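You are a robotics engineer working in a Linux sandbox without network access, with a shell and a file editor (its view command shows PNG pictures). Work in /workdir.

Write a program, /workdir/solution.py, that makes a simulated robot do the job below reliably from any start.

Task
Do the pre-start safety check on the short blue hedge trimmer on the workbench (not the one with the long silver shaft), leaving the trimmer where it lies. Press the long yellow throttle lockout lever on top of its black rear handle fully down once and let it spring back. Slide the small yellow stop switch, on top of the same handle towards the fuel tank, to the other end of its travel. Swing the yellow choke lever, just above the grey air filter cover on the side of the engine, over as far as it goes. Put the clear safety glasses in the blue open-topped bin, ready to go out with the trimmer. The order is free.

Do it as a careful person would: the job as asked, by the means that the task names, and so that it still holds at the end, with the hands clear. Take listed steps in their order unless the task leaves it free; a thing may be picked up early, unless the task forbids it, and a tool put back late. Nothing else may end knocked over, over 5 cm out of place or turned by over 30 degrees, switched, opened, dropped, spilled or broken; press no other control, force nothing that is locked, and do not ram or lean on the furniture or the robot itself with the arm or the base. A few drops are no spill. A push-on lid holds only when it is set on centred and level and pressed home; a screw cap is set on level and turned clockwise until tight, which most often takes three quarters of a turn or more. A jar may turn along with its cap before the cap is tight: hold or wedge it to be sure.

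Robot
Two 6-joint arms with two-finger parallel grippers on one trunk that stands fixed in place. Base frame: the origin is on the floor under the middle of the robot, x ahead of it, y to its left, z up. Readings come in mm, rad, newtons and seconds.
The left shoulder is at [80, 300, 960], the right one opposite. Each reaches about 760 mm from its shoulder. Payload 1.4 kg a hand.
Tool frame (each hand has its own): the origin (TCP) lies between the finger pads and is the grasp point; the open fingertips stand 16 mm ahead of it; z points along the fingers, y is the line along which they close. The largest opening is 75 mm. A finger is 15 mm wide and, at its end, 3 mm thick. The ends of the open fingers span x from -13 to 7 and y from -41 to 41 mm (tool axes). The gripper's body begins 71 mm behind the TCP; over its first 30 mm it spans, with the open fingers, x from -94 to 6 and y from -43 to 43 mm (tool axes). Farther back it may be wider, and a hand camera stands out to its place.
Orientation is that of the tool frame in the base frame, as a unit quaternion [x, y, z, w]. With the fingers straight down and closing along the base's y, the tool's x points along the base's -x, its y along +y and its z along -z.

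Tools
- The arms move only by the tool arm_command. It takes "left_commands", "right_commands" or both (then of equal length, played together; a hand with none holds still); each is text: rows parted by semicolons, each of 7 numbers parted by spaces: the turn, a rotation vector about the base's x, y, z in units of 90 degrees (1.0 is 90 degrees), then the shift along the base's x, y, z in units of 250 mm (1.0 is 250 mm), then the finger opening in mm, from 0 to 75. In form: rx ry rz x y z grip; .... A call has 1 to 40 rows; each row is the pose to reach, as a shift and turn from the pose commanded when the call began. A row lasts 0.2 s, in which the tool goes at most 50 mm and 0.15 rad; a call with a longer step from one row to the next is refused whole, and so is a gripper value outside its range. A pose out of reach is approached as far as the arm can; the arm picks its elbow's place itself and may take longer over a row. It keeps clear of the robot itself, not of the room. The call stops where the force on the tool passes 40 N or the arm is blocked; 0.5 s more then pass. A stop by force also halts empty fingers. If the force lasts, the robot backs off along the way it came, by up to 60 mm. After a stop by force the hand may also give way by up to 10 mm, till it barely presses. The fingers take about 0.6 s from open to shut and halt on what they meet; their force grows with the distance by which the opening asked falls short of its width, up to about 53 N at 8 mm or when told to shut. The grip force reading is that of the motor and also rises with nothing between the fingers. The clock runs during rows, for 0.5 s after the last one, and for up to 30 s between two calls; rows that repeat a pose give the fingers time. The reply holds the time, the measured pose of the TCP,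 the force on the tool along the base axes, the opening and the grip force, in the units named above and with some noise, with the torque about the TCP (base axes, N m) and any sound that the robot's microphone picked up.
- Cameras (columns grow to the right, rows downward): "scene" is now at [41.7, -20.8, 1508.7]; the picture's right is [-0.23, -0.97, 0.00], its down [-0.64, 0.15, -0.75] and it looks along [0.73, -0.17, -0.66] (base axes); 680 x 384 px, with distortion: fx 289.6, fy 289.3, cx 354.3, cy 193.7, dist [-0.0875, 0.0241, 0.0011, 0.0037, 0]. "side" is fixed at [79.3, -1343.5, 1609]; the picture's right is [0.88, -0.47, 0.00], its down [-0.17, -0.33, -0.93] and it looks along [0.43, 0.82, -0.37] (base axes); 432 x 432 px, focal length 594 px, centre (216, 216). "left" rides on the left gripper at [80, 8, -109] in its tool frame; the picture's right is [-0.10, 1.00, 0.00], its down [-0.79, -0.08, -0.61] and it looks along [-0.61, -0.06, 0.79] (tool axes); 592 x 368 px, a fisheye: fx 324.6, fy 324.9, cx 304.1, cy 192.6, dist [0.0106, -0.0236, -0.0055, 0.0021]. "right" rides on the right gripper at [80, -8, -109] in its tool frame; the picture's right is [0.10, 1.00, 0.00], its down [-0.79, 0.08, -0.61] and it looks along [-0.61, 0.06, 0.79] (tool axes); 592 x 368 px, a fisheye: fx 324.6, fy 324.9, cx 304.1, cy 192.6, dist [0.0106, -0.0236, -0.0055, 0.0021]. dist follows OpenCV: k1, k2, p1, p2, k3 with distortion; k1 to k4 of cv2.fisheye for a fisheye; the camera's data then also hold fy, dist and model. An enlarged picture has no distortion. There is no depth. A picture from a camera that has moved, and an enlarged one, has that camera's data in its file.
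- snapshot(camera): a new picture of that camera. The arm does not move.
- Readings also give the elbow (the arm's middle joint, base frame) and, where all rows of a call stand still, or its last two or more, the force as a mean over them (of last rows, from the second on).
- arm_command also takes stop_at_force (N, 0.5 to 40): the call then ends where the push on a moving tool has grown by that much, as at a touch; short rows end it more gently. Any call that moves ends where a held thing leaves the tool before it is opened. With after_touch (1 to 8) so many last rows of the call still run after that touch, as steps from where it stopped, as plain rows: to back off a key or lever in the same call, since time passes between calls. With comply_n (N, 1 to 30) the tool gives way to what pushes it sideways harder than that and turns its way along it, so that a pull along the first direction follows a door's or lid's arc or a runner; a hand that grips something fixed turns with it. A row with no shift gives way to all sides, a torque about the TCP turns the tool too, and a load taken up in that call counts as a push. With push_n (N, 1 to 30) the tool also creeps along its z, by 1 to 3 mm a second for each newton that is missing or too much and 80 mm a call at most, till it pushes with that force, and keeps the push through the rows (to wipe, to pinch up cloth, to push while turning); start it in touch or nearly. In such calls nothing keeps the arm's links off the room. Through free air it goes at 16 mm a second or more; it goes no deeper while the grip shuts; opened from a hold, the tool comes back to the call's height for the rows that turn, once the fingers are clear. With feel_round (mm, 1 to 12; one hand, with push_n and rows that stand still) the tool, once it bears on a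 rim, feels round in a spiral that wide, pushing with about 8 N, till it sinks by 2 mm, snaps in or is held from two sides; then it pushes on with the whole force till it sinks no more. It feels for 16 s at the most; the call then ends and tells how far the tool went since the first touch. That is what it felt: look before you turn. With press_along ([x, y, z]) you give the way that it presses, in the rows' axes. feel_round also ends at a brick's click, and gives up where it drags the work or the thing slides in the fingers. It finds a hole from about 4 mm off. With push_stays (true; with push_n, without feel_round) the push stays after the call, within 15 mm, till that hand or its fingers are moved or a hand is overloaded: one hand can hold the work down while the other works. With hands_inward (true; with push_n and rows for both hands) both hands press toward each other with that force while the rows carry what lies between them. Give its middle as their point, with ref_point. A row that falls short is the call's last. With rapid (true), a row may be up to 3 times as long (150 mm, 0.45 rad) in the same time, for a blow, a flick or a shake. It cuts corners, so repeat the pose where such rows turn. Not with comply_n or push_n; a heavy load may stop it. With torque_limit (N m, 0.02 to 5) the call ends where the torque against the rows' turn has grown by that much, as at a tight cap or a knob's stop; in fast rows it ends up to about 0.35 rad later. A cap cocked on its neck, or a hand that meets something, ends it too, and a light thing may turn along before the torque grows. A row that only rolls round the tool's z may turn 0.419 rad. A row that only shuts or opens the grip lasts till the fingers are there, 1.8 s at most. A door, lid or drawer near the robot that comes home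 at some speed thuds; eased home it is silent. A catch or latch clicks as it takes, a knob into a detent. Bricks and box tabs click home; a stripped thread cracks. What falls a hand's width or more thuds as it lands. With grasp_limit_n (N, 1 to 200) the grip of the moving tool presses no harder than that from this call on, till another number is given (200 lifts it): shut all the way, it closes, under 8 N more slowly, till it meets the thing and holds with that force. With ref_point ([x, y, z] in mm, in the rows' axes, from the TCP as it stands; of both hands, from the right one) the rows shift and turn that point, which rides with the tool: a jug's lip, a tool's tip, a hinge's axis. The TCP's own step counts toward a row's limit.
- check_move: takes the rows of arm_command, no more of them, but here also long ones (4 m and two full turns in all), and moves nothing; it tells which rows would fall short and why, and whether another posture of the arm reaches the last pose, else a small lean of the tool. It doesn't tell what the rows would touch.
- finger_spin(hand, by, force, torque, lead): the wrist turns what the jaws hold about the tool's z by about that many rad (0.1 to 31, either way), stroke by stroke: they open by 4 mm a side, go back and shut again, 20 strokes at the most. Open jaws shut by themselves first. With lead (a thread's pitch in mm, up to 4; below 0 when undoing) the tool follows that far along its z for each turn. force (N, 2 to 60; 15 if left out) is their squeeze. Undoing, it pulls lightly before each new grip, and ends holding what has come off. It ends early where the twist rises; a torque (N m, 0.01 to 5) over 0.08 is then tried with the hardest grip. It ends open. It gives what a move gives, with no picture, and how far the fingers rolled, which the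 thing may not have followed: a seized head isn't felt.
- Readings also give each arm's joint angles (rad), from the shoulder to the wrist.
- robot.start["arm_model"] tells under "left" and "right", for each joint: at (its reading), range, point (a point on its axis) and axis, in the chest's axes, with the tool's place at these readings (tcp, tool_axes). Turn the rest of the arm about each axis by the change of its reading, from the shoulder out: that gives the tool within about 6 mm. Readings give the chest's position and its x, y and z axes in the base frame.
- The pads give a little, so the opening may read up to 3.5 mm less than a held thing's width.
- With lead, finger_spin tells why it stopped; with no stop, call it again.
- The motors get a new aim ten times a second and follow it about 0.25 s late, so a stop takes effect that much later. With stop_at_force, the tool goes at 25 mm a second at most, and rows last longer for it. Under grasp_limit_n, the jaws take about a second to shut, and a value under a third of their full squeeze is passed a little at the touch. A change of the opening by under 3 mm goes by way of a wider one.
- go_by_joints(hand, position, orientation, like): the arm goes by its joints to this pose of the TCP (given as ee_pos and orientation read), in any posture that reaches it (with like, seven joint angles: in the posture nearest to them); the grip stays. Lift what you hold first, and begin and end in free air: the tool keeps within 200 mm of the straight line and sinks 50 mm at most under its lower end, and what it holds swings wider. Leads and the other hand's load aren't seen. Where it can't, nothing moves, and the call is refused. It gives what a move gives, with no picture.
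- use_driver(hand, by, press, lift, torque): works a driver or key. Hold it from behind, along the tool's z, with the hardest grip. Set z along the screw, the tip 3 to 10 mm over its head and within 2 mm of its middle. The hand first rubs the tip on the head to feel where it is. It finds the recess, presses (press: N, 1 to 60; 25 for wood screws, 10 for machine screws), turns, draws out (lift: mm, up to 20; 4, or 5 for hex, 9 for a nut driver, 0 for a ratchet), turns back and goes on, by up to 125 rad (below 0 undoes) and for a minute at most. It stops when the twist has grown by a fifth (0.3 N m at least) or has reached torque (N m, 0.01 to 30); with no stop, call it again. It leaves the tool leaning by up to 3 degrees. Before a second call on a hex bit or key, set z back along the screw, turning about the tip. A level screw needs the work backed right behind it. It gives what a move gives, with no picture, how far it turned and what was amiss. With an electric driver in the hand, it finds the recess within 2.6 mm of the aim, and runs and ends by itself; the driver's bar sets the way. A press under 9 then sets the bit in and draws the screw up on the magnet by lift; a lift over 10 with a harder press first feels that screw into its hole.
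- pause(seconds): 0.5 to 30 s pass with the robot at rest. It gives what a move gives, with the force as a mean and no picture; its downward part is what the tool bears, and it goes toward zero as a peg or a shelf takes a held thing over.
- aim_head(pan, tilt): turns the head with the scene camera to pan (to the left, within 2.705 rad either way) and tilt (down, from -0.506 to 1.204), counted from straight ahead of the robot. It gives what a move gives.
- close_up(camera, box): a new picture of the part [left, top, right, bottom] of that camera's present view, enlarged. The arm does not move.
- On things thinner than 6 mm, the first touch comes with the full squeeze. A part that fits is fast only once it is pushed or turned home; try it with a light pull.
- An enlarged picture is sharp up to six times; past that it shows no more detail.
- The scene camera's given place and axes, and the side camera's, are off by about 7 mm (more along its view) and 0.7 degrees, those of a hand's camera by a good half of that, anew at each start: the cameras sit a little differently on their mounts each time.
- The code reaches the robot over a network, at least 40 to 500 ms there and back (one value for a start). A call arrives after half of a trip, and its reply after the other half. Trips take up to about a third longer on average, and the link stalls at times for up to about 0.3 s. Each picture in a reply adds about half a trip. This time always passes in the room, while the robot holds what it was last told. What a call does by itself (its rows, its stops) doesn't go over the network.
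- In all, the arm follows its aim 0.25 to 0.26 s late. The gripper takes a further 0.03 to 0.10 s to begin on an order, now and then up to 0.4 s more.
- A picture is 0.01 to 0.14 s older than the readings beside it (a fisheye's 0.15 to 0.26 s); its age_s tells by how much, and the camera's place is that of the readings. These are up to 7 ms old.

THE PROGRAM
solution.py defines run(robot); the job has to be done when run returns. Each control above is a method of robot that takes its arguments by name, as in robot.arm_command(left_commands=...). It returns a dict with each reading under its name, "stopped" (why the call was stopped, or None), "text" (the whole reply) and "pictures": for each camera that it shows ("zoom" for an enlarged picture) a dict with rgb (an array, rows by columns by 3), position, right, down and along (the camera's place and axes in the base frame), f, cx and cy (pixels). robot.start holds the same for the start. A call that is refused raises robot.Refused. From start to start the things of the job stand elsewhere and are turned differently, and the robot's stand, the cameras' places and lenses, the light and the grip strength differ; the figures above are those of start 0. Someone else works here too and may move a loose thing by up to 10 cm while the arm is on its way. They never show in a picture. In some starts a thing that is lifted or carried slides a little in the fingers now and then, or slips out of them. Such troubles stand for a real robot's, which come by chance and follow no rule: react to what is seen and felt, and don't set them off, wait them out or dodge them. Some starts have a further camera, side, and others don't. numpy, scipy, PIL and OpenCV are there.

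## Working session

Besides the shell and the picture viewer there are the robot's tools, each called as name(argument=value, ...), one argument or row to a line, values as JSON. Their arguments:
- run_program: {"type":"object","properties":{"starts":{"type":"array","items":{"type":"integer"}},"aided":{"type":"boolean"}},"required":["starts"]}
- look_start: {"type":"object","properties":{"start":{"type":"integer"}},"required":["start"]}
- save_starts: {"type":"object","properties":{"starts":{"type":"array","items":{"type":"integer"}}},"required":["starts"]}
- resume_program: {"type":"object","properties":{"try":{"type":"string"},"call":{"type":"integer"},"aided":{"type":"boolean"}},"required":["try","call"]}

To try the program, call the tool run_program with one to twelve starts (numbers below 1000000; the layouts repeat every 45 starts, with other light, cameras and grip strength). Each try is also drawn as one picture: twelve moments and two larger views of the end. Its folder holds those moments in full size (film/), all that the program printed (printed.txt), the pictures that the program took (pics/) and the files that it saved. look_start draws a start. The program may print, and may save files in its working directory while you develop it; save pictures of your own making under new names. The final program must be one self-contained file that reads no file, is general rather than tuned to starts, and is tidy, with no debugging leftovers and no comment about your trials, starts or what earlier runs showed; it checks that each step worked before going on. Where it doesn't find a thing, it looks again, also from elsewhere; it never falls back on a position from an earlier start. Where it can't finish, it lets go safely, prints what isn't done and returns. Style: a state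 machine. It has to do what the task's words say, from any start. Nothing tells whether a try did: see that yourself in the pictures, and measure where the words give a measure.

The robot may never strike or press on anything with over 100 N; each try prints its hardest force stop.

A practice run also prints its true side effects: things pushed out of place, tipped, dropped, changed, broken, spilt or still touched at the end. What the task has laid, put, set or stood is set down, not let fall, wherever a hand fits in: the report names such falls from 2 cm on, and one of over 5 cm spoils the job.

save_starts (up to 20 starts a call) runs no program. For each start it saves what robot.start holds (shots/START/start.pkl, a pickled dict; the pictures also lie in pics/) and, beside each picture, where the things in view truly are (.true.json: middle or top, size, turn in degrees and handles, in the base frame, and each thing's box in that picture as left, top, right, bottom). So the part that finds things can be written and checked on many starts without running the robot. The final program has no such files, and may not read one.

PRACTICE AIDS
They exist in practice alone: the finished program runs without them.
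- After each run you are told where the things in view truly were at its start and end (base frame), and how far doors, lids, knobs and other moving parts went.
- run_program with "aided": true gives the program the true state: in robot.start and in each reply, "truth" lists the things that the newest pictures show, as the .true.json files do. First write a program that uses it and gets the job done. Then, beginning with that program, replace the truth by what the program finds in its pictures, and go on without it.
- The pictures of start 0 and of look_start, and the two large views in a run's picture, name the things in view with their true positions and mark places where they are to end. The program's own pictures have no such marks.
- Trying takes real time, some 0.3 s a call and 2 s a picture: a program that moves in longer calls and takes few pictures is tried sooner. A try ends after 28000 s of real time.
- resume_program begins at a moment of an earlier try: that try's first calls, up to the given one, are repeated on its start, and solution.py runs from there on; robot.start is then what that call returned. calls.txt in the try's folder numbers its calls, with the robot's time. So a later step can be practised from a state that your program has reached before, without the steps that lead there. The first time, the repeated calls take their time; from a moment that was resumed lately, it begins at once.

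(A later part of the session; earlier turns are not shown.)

run_program(
  starts=[900,901,902,903,904,905,906,907,908,909,910,911],
)

```text
start 900: the program ran to its end; ended at 188 s after 126 calls; force stops 0; side effects: none; picture: runs/085_start900/film.png
truly, at the start (base frame, mm): short hedge trimmer throttle lockout lever middle [690.0, 194.0, 1046.0], turned to -0.0 degrees (shut 0.0, open 9.0); short hedge trimmer stop switch middle [690.0, 135.0, 1065.0], slid to -0.0 (shut 0.0, open 11.0); short hedge trimmer choke lever middle [628.0, -77.0, 1065.0], turned to 0.0 degrees (shut 0.0, open 45.0); safety glasses middle [502.0, -185.0, 941.0], turned 76.0 degrees; parts bin middle [656.0, -563.0, 982.0], turned -96.0 degrees; safety glasses left temple middle [471.0, -181.0, 947.0], turned to -0.0 degrees (shut 0.0, open 88.0); safety glasses right temple middle [480.0, -175.0, 947.0], turned to 0.0 degrees (shut 0.0, open 88.0); short hedge trimmer throttle trigger middle [690.0, 156.0, 1012.0], turned to -0.0 degrees (shut 0.0, open 22.0); short hedge trimmer filter cover knob middle [586.0, -71.0, 1023.0], turned to 0.0 degrees (shut 0.0, open 90.0); short hedge trimmer air filter cover middle [601.0, -71.0, 1024.0], turned to 0.0 degrees (shut 0.0, open 100.0); short hedge trimmer primer bulb middle [632.0, -18.0, 995.0], slid to -0.0 (shut 0.0, open 6.0); short hedge trimmer spark plug boot middle [655.0, -146.0, 1036.0], turned to -0.0 degrees (shut 0.0, open 38.0); short hedge trimmer fuel cap middle [690.0, 54.0, 1062.0], turned -90.0 degrees; short hedge trimmer starter handle middle [645.0, 19.0, 1123.0], slid to -0.0 (shut 0.0, open 450.0)
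truly, at the end (base frame, mm): short hedge trimmer throttle lockout lever middle [690.0, 194.0, 1046.0], turned to -0.0 degrees (shut 0.0, open 9.0); short hedge trimmer stop switch middle [690.0, 124.0, 1067.0], slid to 11.0 (shut 0.0, open 11.0); short hedge trimmer choke lever middle [620.0, -70.0, 1065.0], turned to 45.0 degrees (shut 0.0, open 45.0); safety glasses middle [635.0, -584.0, 945.0], turned -12.0 degrees; parts bin middle [656.0, -563.0, 982.0], turned -96.0 degrees
truly, parts that move: short hedge trimmer throttle lockout lever turns from 0 (shut) to 9 (open) degrees: -0 at the start, -0 to 9 on the way, -0 at the end; short hedge trimmer stop switch slides from 0 (shut) to 11 (open) mm: -0 at the start, -0 to 11 on the way, 11 at the end; short hedge trimmer choke lever turns from 0 (shut) to 45 (open) degrees: 0 at the start, 0 to 45 on the way, 45 at the end; safety glasses left temple turns from 0 (shut) to 88 (open) degrees: -0 at the start, -0 to 1.6 on the way, 1 at the end; safety glasses right temple turns from 0 (shut) to 88 (open) degrees: 0 at the start, 0 to 0.2 on the way, 0 at the end; short hedge trimmer throttle trigger turns from 0 (shut) to 22 (open) degrees: -0 at the start, -0 to -0 on the way, -0 at the end; short hedge trimmer filter cover knob turns from 0 (shut) to 90 (open) degrees: 0 at the start, 0 to 0 on the way, 0 at the end; short hedge trimmer air filter cover turns from 0 (shut) to 100 (open) degrees: 0 at the start, 0 to 0.5 on the way, 0.5 at the end
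The whole job is done.

start 901: the program ran to its end; ended at 175 s after 112 calls; force stops 0; side effects: none; picture: runs/085_start901/film.png
truly, at the start (base frame, mm): short hedge trimmer throttle lockout lever middle [690.0, 280.0, 1046.0], turned to -0.0 degrees (shut 0.0, open 9.0); short hedge trimmer stop switch middle [690.0, 221.0, 1065.0], slid to -0.0 (shut 0.0, open 11.0); short hedge trimmer choke lever middle [628.0, 9.0, 1065.0], turned to 0.0 degrees (shut 0.0, open 45.0); safety glasses middle [547.0, -215.0, 941.0], turned -177.0 degrees; parts bin middle [610.0, -404.0, 982.0], turned 38.0 degrees; safety glasses right temple middle [544.0, -239.0, 947.0], turned to -0.0 degrees (shut 0.0, open 88.0); safety glasses left temple middle [553.0, -246.0, 947.0], turned to -0.0 degrees (shut 0.0, open 88.0); short hedge trimmer throttle trigger middle [690.0, 242.0, 1012.0], turned to -0.0 degrees (shut 0.0, open 22.0); short hedge trimmer primer bulb middle [632.0, 68.0, 995.0], slid to -0.0 (shut 0.0, open 6.0); short hedge trimmer filter cover knob middle [586.0, 15.0, 1023.0], turned to 0.0 degrees (shut 0.0, open 90.0); short hedge trimmer air filter cover middle [601.0, 15.0, 1024.0], turned to 0.0 degrees (shut 0.0, open 100.0); short hedge trimmer fuel cap middle [690.0, 140.0, 1062.0], turned -90.0 degrees; short hedge trimmer starter handle middle [645.0, 105.0, 1123.0], slid to -0.0 (shut 0.0, open 450.0); short hedge trimmer middle [692.0, 96.0, 1024.0], turned -90.0 degrees
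truly, at the end (base frame, mm): short hedge trimmer throttle lockout lever middle [690.0, 280.0, 1046.0], turned to -0.0 degrees (shut 0.0, open 9.0); short hedge trimmer stop switch middle [690.0, 210.0, 1067.0], slid to 11.0 (shut 0.0, open 11.0); short hedge trimmer choke lever middle [620.0, 16.0, 1065.0], turned to 45.0 degrees (shut 0.0, open 45.0); safety glasses middle [596.0, -394.0, 945.0], turned 125.0 degrees; parts bin middle [610.0, -404.0, 982.0], turned 38.0 degrees
truly, parts that move: short hedge trimmer throttle lockout lever turns from 0 (shut) to 9 (open) degrees: -0 at the start, -0 to 9 on the way, -0 at the end; short hedge trimmer stop switch slides from 0 (shut) to 11 (open) mm: -0 at the start, -0 to 11 on the way, 11 at the end; short hedge trimmer choke lever turns from 0 (shut) to 45 (open) degrees: 0 at the start, 0 to 45 on the way, 45 at the end; safety glasses right temple turns from 0 (shut) to 88 (open) degrees: -0 at the start, -0 to 0.5 on the way, 0.3 at the end; safety glasses left temple turns from 0 (shut) to 88 (open) degrees: -0 at the start, -0 to 0.2 on the way, -0 at the end; short hedge trimmer throttle trigger turns from 0 (shut) to 22 (open) degrees: -0 at the start, -0 to -0 on the way, -0 at the end; short hedge trimmer primer bulb slides from 0 (shut) to 6 (open) mm: -0 at the start, -0 to -0 on the way, -0 at the end; short hedge trimmer filter cover knob turns from 0 (shut) to 90 (open) degrees: 0 at the start, 0 to 0 on the way, 0 at the end
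The whole job is done.

start 902: the program ran to its end; ended at 173 s after 122 calls; force stops 0; side effects: none; picture: runs/085_start902/film.png
truly, at the start (base frame, mm): short hedge trimmer throttle lockout lever middle [690.0, 310.0, 1046.0], turned to -0.0 degrees (shut 0.0, open 9.0); short hedge trimmer stop switch middle [690.0, 251.0, 1065.0], slid to -0.0 (shut 0.0, open 11.0); short hedge trimmer choke lever middle [628.0, 39.0, 1065.0], turned to 0.0 degrees (shut 0.0, open 45.0); safety glasses middle [541.0, -123.0, 941.0], turned 93.0 degrees; parts bin middle [599.0, -405.0, 982.0], turned -40.0 degrees; safety glasses left temple middle [510.0, -130.0, 947.0], turned to -0.0 degrees (shut 0.0, open 88.0); safety glasses right temple middle [517.0, -120.0, 947.0], turned to -0.0 degrees (shut 0.0, open 88.0); short hedge trimmer throttle trigger middle [690.0, 272.0, 1012.0], turned to -0.0 degrees (shut 0.0, open 22.0); short hedge trimmer primer bulb middle [632.0, 98.0, 995.0], slid to -0.0 (shut 0.0, open 6.0); short hedge trimmer filter cover knob middle [586.0, 45.0, 1023.0], turned to 0.0 degrees (shut 0.0, open 90.0); short hedge trimmer air filter cover middle [601.0, 45.0, 1024.0], turned to 0.0 degrees (shut 0.0, open 100.0); short hedge trimmer fuel cap middle [690.0, 170.0, 1062.0], turned -90.0 degrees; short hedge trimmer starter handle middle [645.0, 135.0, 1123.0], slid to -0.0 (shut 0.0, open 450.0); short hedge trimmer spark plug boot middle [655.0, -30.0, 1036.0], turned to -0.0 degrees (shut 0.0, open 38.0); short hedge trimmer middle [692.0, 126.0, 1024.0], turned -90.0 degrees
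truly, at the end (base frame, mm): short hedge trimmer throttle lockout lever middle [690.0, 310.0, 1046.0], turned to -0.0 degrees (shut 0.0, open 9.0); short hedge trimmer stop switch middle [690.0, 240.0, 1067.0], slid to 11.0 (shut 0.0, open 11.0); short hedge trimmer choke lever middle [620.0, 46.0, 1065.0], turned to 45.0 degrees (shut 0.0, open 45.0); safety glasses middle [608.0, -404.0, 945.0], turned 60.0 degrees; parts bin middle [599.0, -405.0, 982.0], turned -40.0 degrees
truly, parts that move: short hedge trimmer throttle lockout lever turns from 0 (shut) to 9 (open) degrees: -0 at the start, -0 to 9 on the way, -0 at the end; short hedge trimmer stop switch slides from 0 (shut) to 11 (open) mm: -0 at the start, -0 to 11 on the way, 11 at the end; short hedge trimmer choke lever turns from 0 (shut) to 45 (open) degrees: 0 at the start, 0 to 45 on the way, 45 at the end; safety glasses left temple turns from 0 (shut) to 88 (open) degrees: -0 at the start, -0 to 2.7 on the way, 2.7 at the end; safety glasses right temple turns from 0 (shut) to 88 (open) degrees: -0 at the start, -0 to 0.4 on the way, 0.2 at the end; short hedge trimmer throttle trigger turns from 0 (shut) to 22 (open) degrees: -0 at the start, -0 to -0 on the way, -0 at the end; short hedge trimmer primer bulb slides from 0 (shut) to 6 (open) mm: -0 at the start, -0 to -0 on the way, -0 at the end; short hedge trimmer filter cover knob turns from 0 (shut) to 90 (open) degrees: 0 at the start, 0 to 0 on the way, 0 at the end
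The whole job is done.

start 903: the program ran to its end; ended at 172 s after 112 calls; force stops 0; side effects: none; picture: runs/085_start903/film.png
truly, at the start (base frame, mm): short hedge trimmer throttle lockout lever middle [590.0, 341.0, 1046.0], turned to -0.0 degrees (shut 0.0, open 9.0); short hedge trimmer stop switch middle [590.0, 282.0, 1065.0], slid to -0.0 (shut 0.0, open 11.0); short hedge trimmer choke lever middle [528.0, 70.0, 1065.0], turned to 0.0 degrees (shut 0.0, open 45.0); safety glasses middle [431.0, -153.0, 941.0], turned 175.0 degrees; parts bin middle [494.0, -311.0, 982.0], turned -108.0 degrees; short hedge trimmer throttle trigger middle [590.0, 303.0, 1012.0], turned to -0.0 degrees (shut 0.0, open 22.0); short hedge trimmer filter cover knob middle [486.0, 76.0, 1023.0], turned to 0.0 degrees (shut 0.0, open 90.0); short hedge trimmer starter handle middle [545.0, 166.0, 1123.0], slid to -0.0 (shut 0.0, open 450.0); short hedge trimmer air filter cover middle [501.0, 76.0, 1024.0], turned to 0.0 degrees (shut 0.0, open 100.0); short hedge trimmer fuel cap middle [590.0, 201.0, 1062.0], turned -90.0 degrees; safety glasses left temple middle [433.0, -184.0, 947.0], turned to -0.0 degrees (shut 0.0, open 88.0); safety glasses right temple middle [425.0, -177.0, 947.0], turned to -0.0 degrees (shut 0.0, open 88.0); short hedge trimmer middle [592.0, 157.0, 1024.0], turned -90.0 degrees; short hedge trimmer spark plug boot middle [555.0, 1.0, 1036.0], turned to -0.0 degrees (shut 0.0, open 38.0)
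truly, at the end (base frame, mm): short hedge trimmer throttle lockout lever middle [590.0, 341.0, 1046.0], turned to -0.0 degrees (shut 0.0, open 9.0); short hedge trimmer stop switch middle [590.0, 271.0, 1067.0], slid to 11.0 (shut 0.0, open 11.0); short hedge trimmer choke lever middle [520.0, 77.0, 1065.0], turned to 45.0 degrees (shut 0.0, open 45.0); safety glasses middle [482.0, -308.0, 945.0], turned 169.0 degrees; parts bin middle [494.0, -311.0, 982.0], turned -108.0 degrees; safety glasses right temple middle [474.0, -331.0, 951.0], turned to -0.0 degrees (shut 0.0, open 88.0); safety glasses left temple middle [481.0, -339.0, 951.0], turned to -0.0 degrees (shut 0.0, open 88.0)
truly, parts that move: short hedge trimmer throttle lockout lever turns from 0 (shut) to 9 (open) degrees: -0 at the start, -0 to 9 on the way, -0 at the end; short hedge trimmer stop switch slides from 0 (shut) to 11 (open) mm: -0 at the start, -0 to 11 on the way, 11 at the end; short hedge trimmer choke lever turns from 0 (shut) to 45 (open) degrees: 0 at the start, 0 to 45 on the way, 45 at the end; short hedge trimmer throttle trigger turns from 0 (shut) to 22 (open) degrees: -0 at the start, -0 to -0 on the way, -0 at the end; short hedge trimmer filter cover knob turns from 0 (shut) to 90 (open) degrees: 0 at the start, 0 to 0 on the way, 0 at the end; short hedge trimmer starter handle slides from 0 (shut) to 450 (open) mm: -0 at the start, -0 to -0 on the way, -0 at the end; short hedge trimmer air filter cover turns from 0 (shut) to 100 (open) degrees: 0 at the start, 0 to 0 on the way, 0 at the end; safety glasses left temple turns from 0 (shut) to 88 (open) degrees: -0 at the start, -0 to 0.2 on the way, -0 at the end
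The whole job is done.

start 904: the program ran to its end; ended at 207 s after 113 calls; force stops 0; side effects: none; picture: runs/085_start904/film.png
truly, at the start (base frame, mm): short hedge trimmer throttle lockout lever middle [690.0, 350.0, 1046.0], turned to -0.0 degrees (shut 0.0, open 9.0); short hedge trimmer stop switch middle [690.0, 291.0, 1065.0], slid to -0.0 (shut 0.0, open 11.0); short hedge trimmer choke lever middle [628.0, 79.0, 1065.0], turned to 0.0 degrees (shut 0.0, open 45.0); safety glasses middle [528.0, -68.0, 941.0], turned -103.0 degrees; parts bin middle [614.0, -343.0, 982.0], turned 124.0 degrees; short hedge trimmer primer bulb middle [632.0, 138.0, 995.0], slid to -0.0 (shut 0.0, open 6.0); short hedge trimmer filter cover knob middle [586.0, 85.0, 1023.0], turned to 0.0 degrees (shut 0.0, open 90.0); short hedge trimmer throttle trigger middle [690.0, 312.0, 1012.0], turned to -0.0 degrees (shut 0.0, open 22.0); short hedge trimmer air filter cover middle [601.0, 85.0, 1024.0], turned to 0.0 degrees (shut 0.0, open 100.0); safety glasses right temple middle [550.0, -78.0, 947.0], turned to -0.0 degrees (shut 0.0, open 88.0); safety glasses left temple middle [559.0, -71.0, 947.0], turned to -0.0 degrees (shut 0.0, open 88.0); short hedge trimmer fuel cap middle [690.0, 210.0, 1062.0], turned -90.0 degrees; short hedge trimmer starter handle middle [645.0, 175.0, 1123.0], slid to -0.0 (shut 0.0, open 450.0); short hedge trimmer middle [692.0, 166.0, 1024.0], turned -90.0 degrees; short hedge trimmer spark plug boot middle [655.0, 10.0, 1036.0], turned to -0.0 degrees (shut 0.0, open 38.0)
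truly, at the end (base frame, mm): short hedge trimmer throttle lockout lever middle [690.0, 350.0, 1046.0], turned to -0.0 degrees (shut 0.0, open 9.0); short hedge trimmer stop switch middle [690.0, 280.0, 1067.0], slid to 11.0 (shut 0.0, open 11.0); short hedge trimmer choke lever middle [620.0, 86.0, 1065.0], turned to 45.0 degrees (shut 0.0, open 45.0); safety glasses middle [594.0, -344.0, 945.0], turned 169.0 degrees; parts bin middle [614.0, -343.0, 982.0], turned 124.0 degrees
truly, parts that move: short hedge trimmer throttle lockout lever turns from 0 (shut) to 9 (open) degrees: -0 at the start, -0 to 9 on the way, -0 at the end; short hedge trimmer stop switch slides from 0 (shut) to 11 (open) mm: -0 at the start, -0 to 11 on the way, 11 at the end; short hedge trimmer choke lever turns from 0 (shut) to 45 (open) degrees: 0 at the start, 0 to 45 on the way, 45 at the end; short hedge trimmer primer bulb slides from 0 (shut) to 6 (open) mm: -0 at the start, -0 to -0 on the way, -0 at the end; short hedge trimmer filter cover knob turns from 0 (shut) to 90 (open) degrees: 0 at the start, 0 to 0 on the way, 0 at the end; short hedge trimmer throttle trigger turns from 0 (shut) to 22 (open) degrees: -0 at the start, -0 to -0 on the way, -0 at the end; short hedge trimmer air filter cover turns from 0 (shut) to 100 (open) degrees: 0 at the start, 0 to 0 on the way, 0 at the end; safety glasses right temple turns from 0 (shut) to 88 (open) degrees: -0 at the start, -0 to 0.1 on the way, 0.1 at the end
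The whole job is done.

start 905: the program ran to its end; ended at 194 s after 107 calls; force stops 0; side effects: none; picture: runs/085_start905/film.png
truly, at the start (base frame, mm): short hedge trimmer throttle lockout lever middle [590.0, 172.0, 1046.0], turned to -0.0 degrees (shut 0.0, open 9.0); short hedge trimmer stop switch middle [590.0, 113.0, 1065.0], slid to -0.0 (shut 0.0, open 11.0); short hedge trimmer choke lever middle [528.0, -99.0, 1065.0], turned to 0.0 degrees (shut 0.0, open 45.0); safety glasses middle [410.0, -226.0, 941.0], turned -67.0 degrees; parts bin middle [545.0, -572.0, 982.0], turned -12.0 degrees; safety glasses right temple middle [433.0, -221.0, 947.0], turned to -0.0 degrees (shut 0.0, open 88.0); safety glasses left temple middle [436.0, -210.0, 947.0], turned to -0.0 degrees (shut 0.0, open 88.0); short hedge trimmer throttle trigger middle [590.0, 134.0, 1012.0], turned to -0.0 degrees (shut 0.0, open 22.0); short hedge trimmer spark plug boot middle [555.0, -168.0, 1036.0], turned to -0.0 degrees (shut 0.0, open 38.0); short hedge trimmer filter cover knob middle [486.0, -93.0, 1023.0], turned to 0.0 degrees (shut 0.0, open 90.0); short hedge trimmer air filter cover middle [501.0, -93.0, 1024.0], turned to 0.0 degrees (shut 0.0, open 100.0); short hedge trimmer primer bulb middle [532.0, -40.0, 995.0], slid to -0.0 (shut 0.0, open 6.0); short hedge trimmer fuel cap middle [590.0, 32.0, 1062.0], turned -90.0 degrees; short hedge trimmer middle [592.0, -12.0, 1024.0], turned -90.0 degrees
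truly, at the end (base frame, mm): short hedge trimmer throttle lockout lever middle [590.0, 172.0, 1046.0], turned to -0.0 degrees (shut 0.0, open 9.0); short hedge trimmer stop switch middle [590.0, 102.0, 1067.0], slid to 11.0 (shut 0.0, open 11.0); short hedge trimmer choke lever middle [520.0, -92.0, 1065.0], turned to 45.0 degrees (shut 0.0, open 45.0); safety glasses middle [551.0, -564.0, 945.0], turned -59.0 degrees; parts bin middle [545.0, -572.0, 982.0], turned -12.0 degrees
truly, parts that move: short hedge trimmer throttle lockout lever turns from 0 (shut) to 9 (open) degrees: -0 at the start, -0 to 9 on the way, -0 at the end; short hedge trimmer stop switch slides from 0 (shut) to 11 (open) mm: -0 at the start, -0 to 11 on the way, 11 at the end; short hedge trimmer choke lever turns from 0 (shut) to 45 (open) degrees: 0 at the start, 0 to 45 on the way, 45 at the end; safety glasses right temple turns from 0 (shut) to 88 (open) degrees: -0 at the start, -0 to 0.2 on the way, -0 at the end; safety glasses left temple turns from 0 (shut) to 88 (open) degrees: -0 at the start, -0 to 0.1 on the way, 0 at the end; short hedge trimmer throttle trigger turns from 0 (shut) to 22 (open) degrees: -0 at the start, -0 to -0 on the way, -0 at the end; short hedge trimmer spark plug boot turns from 0 (shut) to 38 (open) degrees: -0 at the start, -0 to -0 on the way, -0 at the end; short hedge trimmer filter cover knob turns from 0 (shut) to 90 (open) degrees: 0 at the start, 0 to 0 on the way, 0 at the end
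The whole job is done.

start 906: the program ran to its end; ended at 168 s after 113 calls; force stops 0; side effects: none; picture: runs/085_start906/film.png
truly, at the start (base frame, mm): short hedge trimmer throttle lockout lever middle [690.0, 327.0, 1046.0], turned to -0.0 degrees (shut 0.0, open 9.0); short hedge trimmer stop switch middle [690.0, 268.0, 1065.0], slid to -0.0 (shut 0.0, open 11.0); short hedge trimmer choke lever middle [628.0, 56.0, 1065.0], turned to 0.0 degrees (shut 0.0, open 45.0); safety glasses middle [515.0, -66.0, 941.0], turned -65.0 degrees; parts bin middle [646.0, -426.0, 982.0], turned 63.0 degrees; safety glasses right temple middle [539.0, -60.0, 947.0], turned to -0.0 degrees (shut 0.0, open 88.0); safety glasses left temple middle [541.0, -49.0, 947.0], turned to -0.0 degrees (shut 0.0, open 88.0); short hedge trimmer throttle trigger middle [690.0, 289.0, 1012.0], turned to -0.0 degrees (shut 0.0, open 22.0); short hedge trimmer primer bulb middle [632.0, 115.0, 995.0], slid to -0.0 (shut 0.0, open 6.0); short hedge trimmer filter cover knob middle [586.0, 62.0, 1023.0], turned to 0.0 degrees (shut 0.0, open 90.0); short hedge trimmer air filter cover middle [601.0, 62.0, 1024.0], turned to 0.0 degrees (shut 0.0, open 100.0); short hedge trimmer fuel cap middle [690.0, 187.0, 1062.0], turned -90.0 degrees; short hedge trimmer starter handle middle [645.0, 152.0, 1123.0], slid to -0.0 (shut 0.0, open 450.0); short hedge trimmer middle [692.0, 143.0, 1024.0], turned -90.0 degrees; short hedge trimmer spark plug boot middle [655.0, -13.0, 1036.0], turned to -0.0 degrees (shut 0.0, open 38.0)
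truly, at the end (base frame, mm): short hedge trimmer throttle lockout lever middle [690.0, 327.0, 1046.0], turned to -0.0 degrees (shut 0.0, open 9.0); short hedge trimmer stop switch middle [690.0, 257.0, 1067.0], slid to 11.0 (shut 0.0, open 11.0); short hedge trimmer choke lever middle [620.0, 63.0, 1065.0], turned to 45.0 degrees (shut 0.0, open 45.0); safety glasses middle [641.0, -434.0, 945.0], turned -49.0 degrees; parts bin middle [646.0, -426.0, 982.0], turned 63.0 degrees
truly, parts that move: short hedge trimmer throttle lockout lever turns from 0 (shut) to 9 (open) degrees: -0 at the start, -0 to 9 on the way, -0 at the end; short hedge trimmer stop switch slides from 0 (shut) to 11 (open) mm: -0 at the start, -0 to 11 on the way, 11 at the end; short hedge trimmer choke lever turns from 0 (shut) to 45 (open) degrees: 0 at the start, 0 to 45 on the way, 45 at the end; safety glasses right temple turns from 0 (shut) to 88 (open) degrees: -0 at the start, -0 to 0.1 on the way, 0 at the end; safety glasses left temple turns from 0 (shut) to 88 (open) degrees: -0 at the start, -0 to -0 on the way, 0 at the end; short hedge trimmer throttle trigger turns from 0 (shut) to 22 (open) degrees: -0 at the start, -0 to -0 on the way, -0 at the end; short hedge trimmer primer bulb slides from 0 (shut) to 6 (open) mm: -0 at the start, -0 to -0 on the way, -0 at the end; short hedge trimmer filter cover knob turns from 0 (shut) to 90 (open) degrees: 0 at the start, 0 to 0 on the way, 0 at the end
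The whole job is done.

start 907: the program ran to its end; ended at 213 s after 117 calls; force stops 0; side effects: none; picture: runs/085_start907/film.png
truly, at the start (base frame, mm): short hedge trimmer throttle lockout lever middle [740.0, 209.0, 1046.0], turned to -0.0 degrees (shut 0.0, open 9.0); short hedge trimmer stop switch middle [740.0, 150.0, 1065.0], slid to -0.0 (shut 0.0, open 11.0); short hedge trimmer choke lever middle [678.0, -62.0, 1065.0], turned to 0.0 degrees (shut 0.0, open 45.0); safety glasses middle [588.0, -116.0, 941.0], turned 86.0 degrees; parts bin middle [626.0, -400.0, 982.0], turned -49.0 degrees; safety glasses left temple middle [557.0, -118.0, 947.0], turned to -0.0 degrees (shut 0.0, open 88.0); safety glasses right temple middle [564.0, -110.0, 947.0], turned to -0.0 degrees (shut 0.0, open 88.0); short hedge trimmer filter cover knob middle [636.0, -56.0, 1023.0], turned to 0.0 degrees (shut 0.0, open 90.0); short hedge trimmer air filter cover middle [651.0, -56.0, 1024.0], turned to 0.0 degrees (shut 0.0, open 100.0); short hedge trimmer spark plug boot middle [705.0, -131.0, 1036.0], turned to -0.0 degrees (shut 0.0, open 38.0); short hedge trimmer throttle trigger middle [740.0, 171.0, 1012.0], turned to -0.0 degrees (shut 0.0, open 22.0); short hedge trimmer primer bulb middle [682.0, -3.0, 995.0], slid to -0.0 (shut 0.0, open 6.0)
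truly, at the end (base frame, mm): short hedge trimmer throttle lockout lever middle [740.0, 209.0, 1046.0], turned to -0.0 degrees (shut 0.0, open 9.0); short hedge trimmer stop switch middle [740.0, 139.0, 1067.0], slid to 11.0 (shut 0.0, open 11.0); short hedge trimmer choke lever middle [670.0, -55.0, 1065.0], turned to 45.0 degrees (shut 0.0, open 45.0); safety glasses middle [630.0, -422.0, 945.0], turned 39.0 degrees; parts bin middle [626.0, -400.0, 982.0], turned -49.0 degrees
truly, parts that move: short hedge trimmer throttle lockout lever turns from 0 (shut) to 9 (open) degrees: -0 at the start, -0 to 9 on the way, -0 at the end; short hedge trimmer stop switch slides from 0 (shut) to 11 (open) mm: -0 at the start, -0 to 11 on the way, 11 at the end; short hedge trimmer choke lever turns from 0 (shut) to 45 (open) degrees: 0 at the start, 0 to 45 on the way, 45 at the end; safety glasses left temple turns from 0 (shut) to 88 (open) degrees: -0 at the start, -0 to 3.3 on the way, 0 at the end; safety glasses right temple turns from 0 (shut) to 88 (open) degrees: -0 at the start, -0 to 1.7 on the way, 0.6 at the end; short hedge trimmer filter cover knob turns from 0 (shut) to 90 (open) degrees: 0 at the start, 0 to 0 on the way, 0 at the end; short hedge trimmer air filter cover turns from 0 (shut) to 100 (open) degrees: 0 at the start, 0 to 0 on the way, 0 at the end; short hedge trimmer spark plug boot turns from 0 (shut) to 38 (open) degrees: -0 at the start, -0 to -0 on the way, -0 at the end
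The whole job is done.

start 908: the program ran to its end; ended at 179 s after 109 calls; force stops 0; side effects: none; picture: runs/085_start908/film.png
truly, at the start (base frame, mm): short hedge trimmer throttle lockout lever middle [590.0, 305.0, 1046.0], turned to -0.0 degrees (shut 0.0, open 9.0); short hedge trimmer stop switch middle [590.0, 246.0, 1065.0], slid to -0.0 (shut 0.0, open 11.0); short hedge trimmer choke lever middle [528.0, 34.0, 1065.0], turned to 0.0 degrees (shut 0.0, open 45.0); safety glasses middle [412.0, -128.0, 941.0], turned 61.0 degrees; parts bin middle [621.0, -302.0, 982.0], turned 151.0 degrees; safety glasses left temple middle [383.0, -117.0, 947.0], turned to -0.0 degrees (shut 0.0, open 88.0); safety glasses right temple middle [393.0, -112.0, 947.0], turned to 0.0 degrees (shut 0.0, open 88.0); short hedge trimmer throttle trigger middle [590.0, 267.0, 1012.0], turned to -0.0 degrees (shut 0.0, open 22.0); short hedge trimmer primer bulb middle [532.0, 93.0, 995.0], slid to -0.0 (shut 0.0, open 6.0); short hedge trimmer filter cover knob middle [486.0, 40.0, 1023.0], turned to 0.0 degrees (shut 0.0, open 90.0); short hedge trimmer air filter cover middle [501.0, 40.0, 1024.0], turned to 0.0 degrees (shut 0.0, open 100.0); short hedge trimmer fuel cap middle [590.0, 165.0, 1062.0], turned -90.0 degrees; short hedge trimmer starter handle middle [545.0, 130.0, 1123.0], slid to -0.0 (shut 0.0, open 450.0); short hedge trimmer spark plug boot middle [555.0, -35.0, 1036.0], turned to -0.0 degrees (shut 0.0, open 38.0); short hedge trimmer middle [592.0, 121.0, 1024.0], turned -90.0 degrees
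truly, at the end (base frame, mm): short hedge trimmer throttle lockout lever middle [590.0, 305.0, 1046.0], turned to -0.0 degrees (shut 0.0, open 9.0); short hedge trimmer stop switch middle [590.0, 235.0, 1067.0], slid to 11.0 (shut 0.0, open 11.0); short hedge trimmer choke lever middle [520.0, 41.0, 1065.0], turned to 45.0 degrees (shut 0.0, open 45.0); safety glasses middle [618.0, -315.0, 945.0], turned 69.0 degrees; parts bin middle [621.0, -302.0, 982.0], turned 151.0 degrees
truly, parts that move: short hedge trimmer throttle lockout lever turns from 0 (shut) to 9 (open) degrees: -0 at the start, -0 to 9 on the way, -0 at the end; short hedge trimmer stop switch slides from 0 (shut) to 11 (open) mm: -0 at the start, -0 to 11 on the way, 11 at the end; short hedge trimmer choke lever turns from 0 (shut) to 45 (open) degrees: 0 at the start, 0 to 45 on the way, 45 at the end; safety glasses left temple turns from 0 (shut) to 88 (open) degrees: -0 at the start, -0 to 1.1 on the way, 0.8 at the end; safety glasses right temple turns from 0 (shut) to 88 (open) degrees: 0 at the start, 0 to 0.3 on the way, -0 at the end; short hedge trimmer throttle trigger turns from 0 (shut) to 22 (open) degrees: -0 at the start, -0 to -0 on the way, -0 at the end; short hedge trimmer primer bulb slides from 0 (shut) to 6 (open) mm: -0 at the start, -0 to -0 on the way, -0 at the end; short hedge trimmer filter cover knob turns from 0 (shut) to 90 (open) degrees: 0 at the start, 0 to 0 on the way, 0 at the end
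The whole job is done.

start 909: the program ran to its end; ended at 204 s after 119 calls; force stops 0; side effects: none; picture: runs/085_start909/film.png
truly, at the start (base frame, mm): short hedge trimmer throttle lockout lever middle [690.0, 265.0, 1046.0], turned to -0.0 degrees (shut 0.0, open 9.0); short hedge trimmer stop switch middle [690.0, 206.0, 1065.0], slid to -0.0 (shut 0.0, open 11.0); short hedge trimmer choke lever middle [628.0, -6.0, 1065.0], turned to 0.0 degrees (shut 0.0, open 45.0); safety glasses middle [498.0, -90.0, 941.0], turned 74.0 degrees; parts bin middle [673.0, -403.0, 982.0], turned -71.0 degrees; safety glasses left temple middle [467.0, -86.0, 947.0], turned to -0.0 degrees (shut 0.0, open 88.0); safety glasses right temple middle [476.0, -79.0, 947.0], turned to 0.0 degrees (shut 0.0, open 88.0); short hedge trimmer throttle trigger middle [690.0, 227.0, 1012.0], turned to -0.0 degrees (shut 0.0, open 22.0); short hedge trimmer primer bulb middle [632.0, 53.0, 995.0], slid to -0.0 (shut 0.0, open 6.0); short hedge trimmer spark plug boot middle [655.0, -75.0, 1036.0], turned to -0.0 degrees (shut 0.0, open 38.0); short hedge trimmer filter cover knob middle [586.0, 0.0, 1023.0], turned to 0.0 degrees (shut 0.0, open 90.0); short hedge trimmer air filter cover middle [601.0, 0.0, 1024.0], turned to 0.0 degrees (shut 0.0, open 100.0); short hedge trimmer fuel cap middle [690.0, 125.0, 1062.0], turned -90.0 degrees; short hedge trimmer starter handle middle [645.0, 90.0, 1123.0], slid to -0.0 (shut 0.0, open 450.0); short hedge trimmer middle [692.0, 81.0, 1024.0], turned -90.0 degrees
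truly, at the end (base frame, mm): short hedge trimmer throttle lockout lever middle [690.0, 265.0, 1046.0], turned to -0.0 degrees (shut 0.0, open 9.0); short hedge trimmer stop switch middle [690.0, 195.0, 1067.0], slid to 11.0 (shut 0.0, open 11.0); short hedge trimmer choke lever middle [620.0, 1.0, 1065.0], turned to 45.0 degrees (shut 0.0, open 45.0); safety glasses middle [671.0, -409.0, 945.0], turned 29.0 degrees; parts bin middle [673.0, -403.0, 982.0], turned -71.0 degrees
truly, parts that move: short hedge trimmer throttle lockout lever turns from 0 (shut) to 9 (open) degrees: -0 at the start, -0 to 9 on the way, -0 at the end; short hedge trimmer stop switch slides from 0 (shut) to 11 (open) mm: -0 at the start, -0 to 11 on the way, 11 at the end; short hedge trimmer choke lever turns from 0 (shut) to 45 (open) degrees: 0 at the start, 0 to 45 on the way, 45 at the end; safety glasses left temple turns from 0 (shut) to 88 (open) degrees: -0 at the start, -0 to 0.5 on the way, -0 at the end; safety glasses right temple turns from 0 (shut) to 88 (open) degrees: 0 at the start, 0 to 0.2 on the way, 0.2 at the end; short hedge trimmer throttle trigger turns from 0 (shut) to 22 (open) degrees: -0 at the start, -0 to -0 on the way, -0 at the end; short hedge trimmer primer bulb slides from 0 (shut) to 6 (open) mm: -0 at the start, -0 to -0 on the way, -0 at the end; short hedge trimmer spark plug boot turns from 0 (shut) to 38 (open) degrees: -0 at the start, -0 to -0 on the way, -0 at the end
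The whole job is done.

start 910: the program ran to its end; ended at 223 s after 119 calls; force stops 0; side effects: none; picture: runs/085_start910/film.png
truly, at the start (base frame, mm): short hedge trimmer throttle lockout lever middle [690.0, 285.0, 1046.0], turned to -0.0 degrees (shut 0.0, open 9.0); short hedge trimmer stop switch middle [690.0, 226.0, 1065.0], slid to -0.0 (shut 0.0, open 11.0); short hedge trimmer choke lever middle [628.0, 14.0, 1065.0], turned to 0.0 degrees (shut 0.0, open 45.0); safety glasses middle [567.0, -247.0, 941.0], turned -171.0 degrees; parts bin middle [699.0, -420.0, 982.0], turned -110.0 degrees; safety glasses right temple middle [567.0, -271.0, 947.0], turned to -0.0 degrees (shut 0.0, open 88.0); safety glasses left temple middle [576.0, -277.0, 947.0], turned to -0.0 degrees (shut 0.0, open 88.0); short hedge trimmer throttle trigger middle [690.0, 247.0, 1012.0], turned to -0.0 degrees (shut 0.0, open 22.0); short hedge trimmer primer bulb middle [632.0, 73.0, 995.0], slid to -0.0 (shut 0.0, open 6.0); short hedge trimmer filter cover knob middle [586.0, 20.0, 1023.0], turned to 0.0 degrees (shut 0.0, open 90.0); short hedge trimmer air filter cover middle [601.0, 20.0, 1024.0], turned to 0.0 degrees (shut 0.0, open 100.0); short hedge trimmer fuel cap middle [690.0, 145.0, 1062.0], turned -90.0 degrees; short hedge trimmer spark plug boot middle [655.0, -55.0, 1036.0], turned to -0.0 degrees (shut 0.0, open 38.0); short hedge trimmer starter handle middle [645.0, 110.0, 1123.0], slid to -0.0 (shut 0.0, open 450.0); short hedge trimmer middle [692.0, 101.0, 1024.0], turned -90.0 degrees
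truly, at the end (base frame, mm): short hedge trimmer throttle lockout lever middle [690.0, 285.0, 1046.0], turned to -0.0 degrees (shut 0.0, open 9.0); short hedge trimmer stop switch middle [690.0, 215.0, 1067.0], slid to 11.0 (shut 0.0, open 11.0); short hedge trimmer choke lever middle [620.0, 21.0, 1065.0], turned to 45.0 degrees (shut 0.0, open 45.0); safety glasses middle [680.0, -404.0, 945.0], turned 171.0 degrees; parts bin middle [699.0, -420.0, 982.0], turned -110.0 degrees
truly, parts that move: short hedge trimmer throttle lockout lever turns from 0 (shut) to 9 (open) degrees: -0 at the start, -0 to 9 on the way, -0 at the end; short hedge trimmer stop switch slides from 0 (shut) to 11 (open) mm: -0 at the start, -0 to 11 on the way, 11 at the end; short hedge trimmer choke lever turns from 0 (shut) to 45 (open) degrees: 0 at the start, 0 to 45 on the way, 45 at the end; safety glasses right temple turns from 0 (shut) to 88 (open) degrees: -0 at the start, -0 to 0.2 on the way, -0 at the end; safety glasses left temple turns from 0 (shut) to 88 (open) degrees: -0 at the start, -0 to 0.6 on the way, -0 at the end; short hedge trimmer throttle trigger turns from 0 (shut) to 22 (open) degrees: -0 at the start, -0 to -0 on the way, -0 at the end; short hedge trimmer primer bulb slides from 0 (shut) to 6 (open) mm: -0 at the start, -0 to -0 on the way, -0 at the end; short hedge trimmer filter cover knob turns from 0 (shut) to 90 (open) degrees: 0 at the start, 0 to 0 on the way, 0 at the end
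The whole job is done.

start 911: the program ran to its end; ended at 216 s after 116 calls; force stops 0; side effects: none; picture: runs/085_start911/film.png
truly, at the start (base frame, mm): short hedge trimmer throttle lockout lever middle [590.0, 262.0, 1046.0], turned to -0.0 degrees (shut 0.0, open 9.0); short hedge trimmer stop switch middle [590.0, 203.0, 1065.0], slid to -0.0 (shut 0.0, open 11.0); short hedge trimmer choke lever middle [528.0, -9.0, 1065.0], turned to 0.0 degrees (shut 0.0, open 45.0); safety glasses middle [460.0, -188.0, 941.0], turned -90.0 degrees; parts bin middle [519.0, -402.0, 982.0], turned -92.0 degrees; safety glasses right temple middle [483.0, -192.0, 947.0], turned to -0.0 degrees (shut 0.0, open 88.0); safety glasses left temple middle [490.0, -184.0, 947.0], turned to -0.0 degrees (shut 0.0, open 88.0); short hedge trimmer throttle trigger middle [590.0, 224.0, 1012.0], turned to -0.0 degrees (shut 0.0, open 22.0); short hedge trimmer filter cover knob middle [486.0, -3.0, 1023.0], turned to 0.0 degrees (shut 0.0, open 90.0); short hedge trimmer spark plug boot middle [555.0, -78.0, 1036.0], turned to -0.0 degrees (shut 0.0, open 38.0); short hedge trimmer air filter cover middle [501.0, -3.0, 1024.0], turned to 0.0 degrees (shut 0.0, open 100.0); short hedge trimmer primer bulb middle [532.0, 50.0, 995.0], slid to -0.0 (shut 0.0, open 6.0); short hedge trimmer fuel cap middle [590.0, 122.0, 1062.0], turned -90.0 degrees; short hedge trimmer starter handle middle [545.0, 87.0, 1123.0], slid to -0.0 (shut 0.0, open 450.0); short hedge trimmer middle [592.0, 78.0, 1024.0], turned -90.0 degrees
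truly, at the end (base frame, mm): short hedge trimmer throttle lockout lever middle [590.0, 262.0, 1046.0], turned to -0.0 degrees (shut 0.0, open 9.0); short hedge trimmer stop switch middle [590.0, 192.0, 1067.0], slid to 11.0 (shut 0.0, open 11.0); short hedge trimmer choke lever middle [520.0, -2.0, 1065.0], turned to 45.0 degrees (shut 0.0, open 45.0); safety glasses middle [505.0, -400.0, 945.0], turned 1.0 degrees; parts bin middle [519.0, -402.0, 982.0], turned -92.0 degrees; safety glasses left temple middle [500.0, -369.0, 951.0], turned to 0.1 degrees (shut 0.0, open 88.0); safety glasses right temple middle [509.0, -376.0, 951.0], turned to 0.0 degrees (shut 0.0, open 88.0)
truly, parts that move: short hedge trimmer throttle lockout lever turns from 0 (shut) to 9 (open) degrees: -0 at the start, -0 to 9 on the way, -0 at the end; short hedge trimmer stop switch slides from 0 (shut) to 11 (open) mm: -0 at the start, -0 to 11 on the way, 11 at the end; short hedge trimmer choke lever turns from 0 (shut) to 45 (open) degrees: 0 at the start, 0 to 45 on the way, 45 at the end; safety glasses right temple turns from 0 (shut) to 88 (open) degrees: -0 at the start, -0 to 0.1 on the way, 0 at the end; safety glasses left temple turns from 0 (shut) to 88 (open) degrees: -0 at the start, -0 to 0.1 on the way, 0.1 at the end; short hedge trimmer throttle trigger turns from 0 (shut) to 22 (open) degrees: -0 at the start, -0 to -0 on the way, -0 at the end; short hedge trimmer filter cover knob turns from 0 (shut) to 90 (open) degrees: 0 at the start, 0 to 0 on the way, 0 at the end; short hedge trimmer spark plug boot turns from 0 (shut) to 38 (open) degrees: -0 at the start, -0 to -0 on the way, -0 at the end
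The whole job is done.
```

```bash
cd /workdir; cmp solution.py dev/final_084.py && echo same; wc -l solution.py; cd dev; python3 lint.py; ls /workdir/runs | tail -14
```

```text
same
2025 solution.py
unused def run
long lines []
2026 lines []
084_start981
084_start989
085_start900
085_start901
085_start902
085_start903
085_start904
085_start905
085_start906
085_start907
085_start908
085_start909
085_start910
085_start911
```

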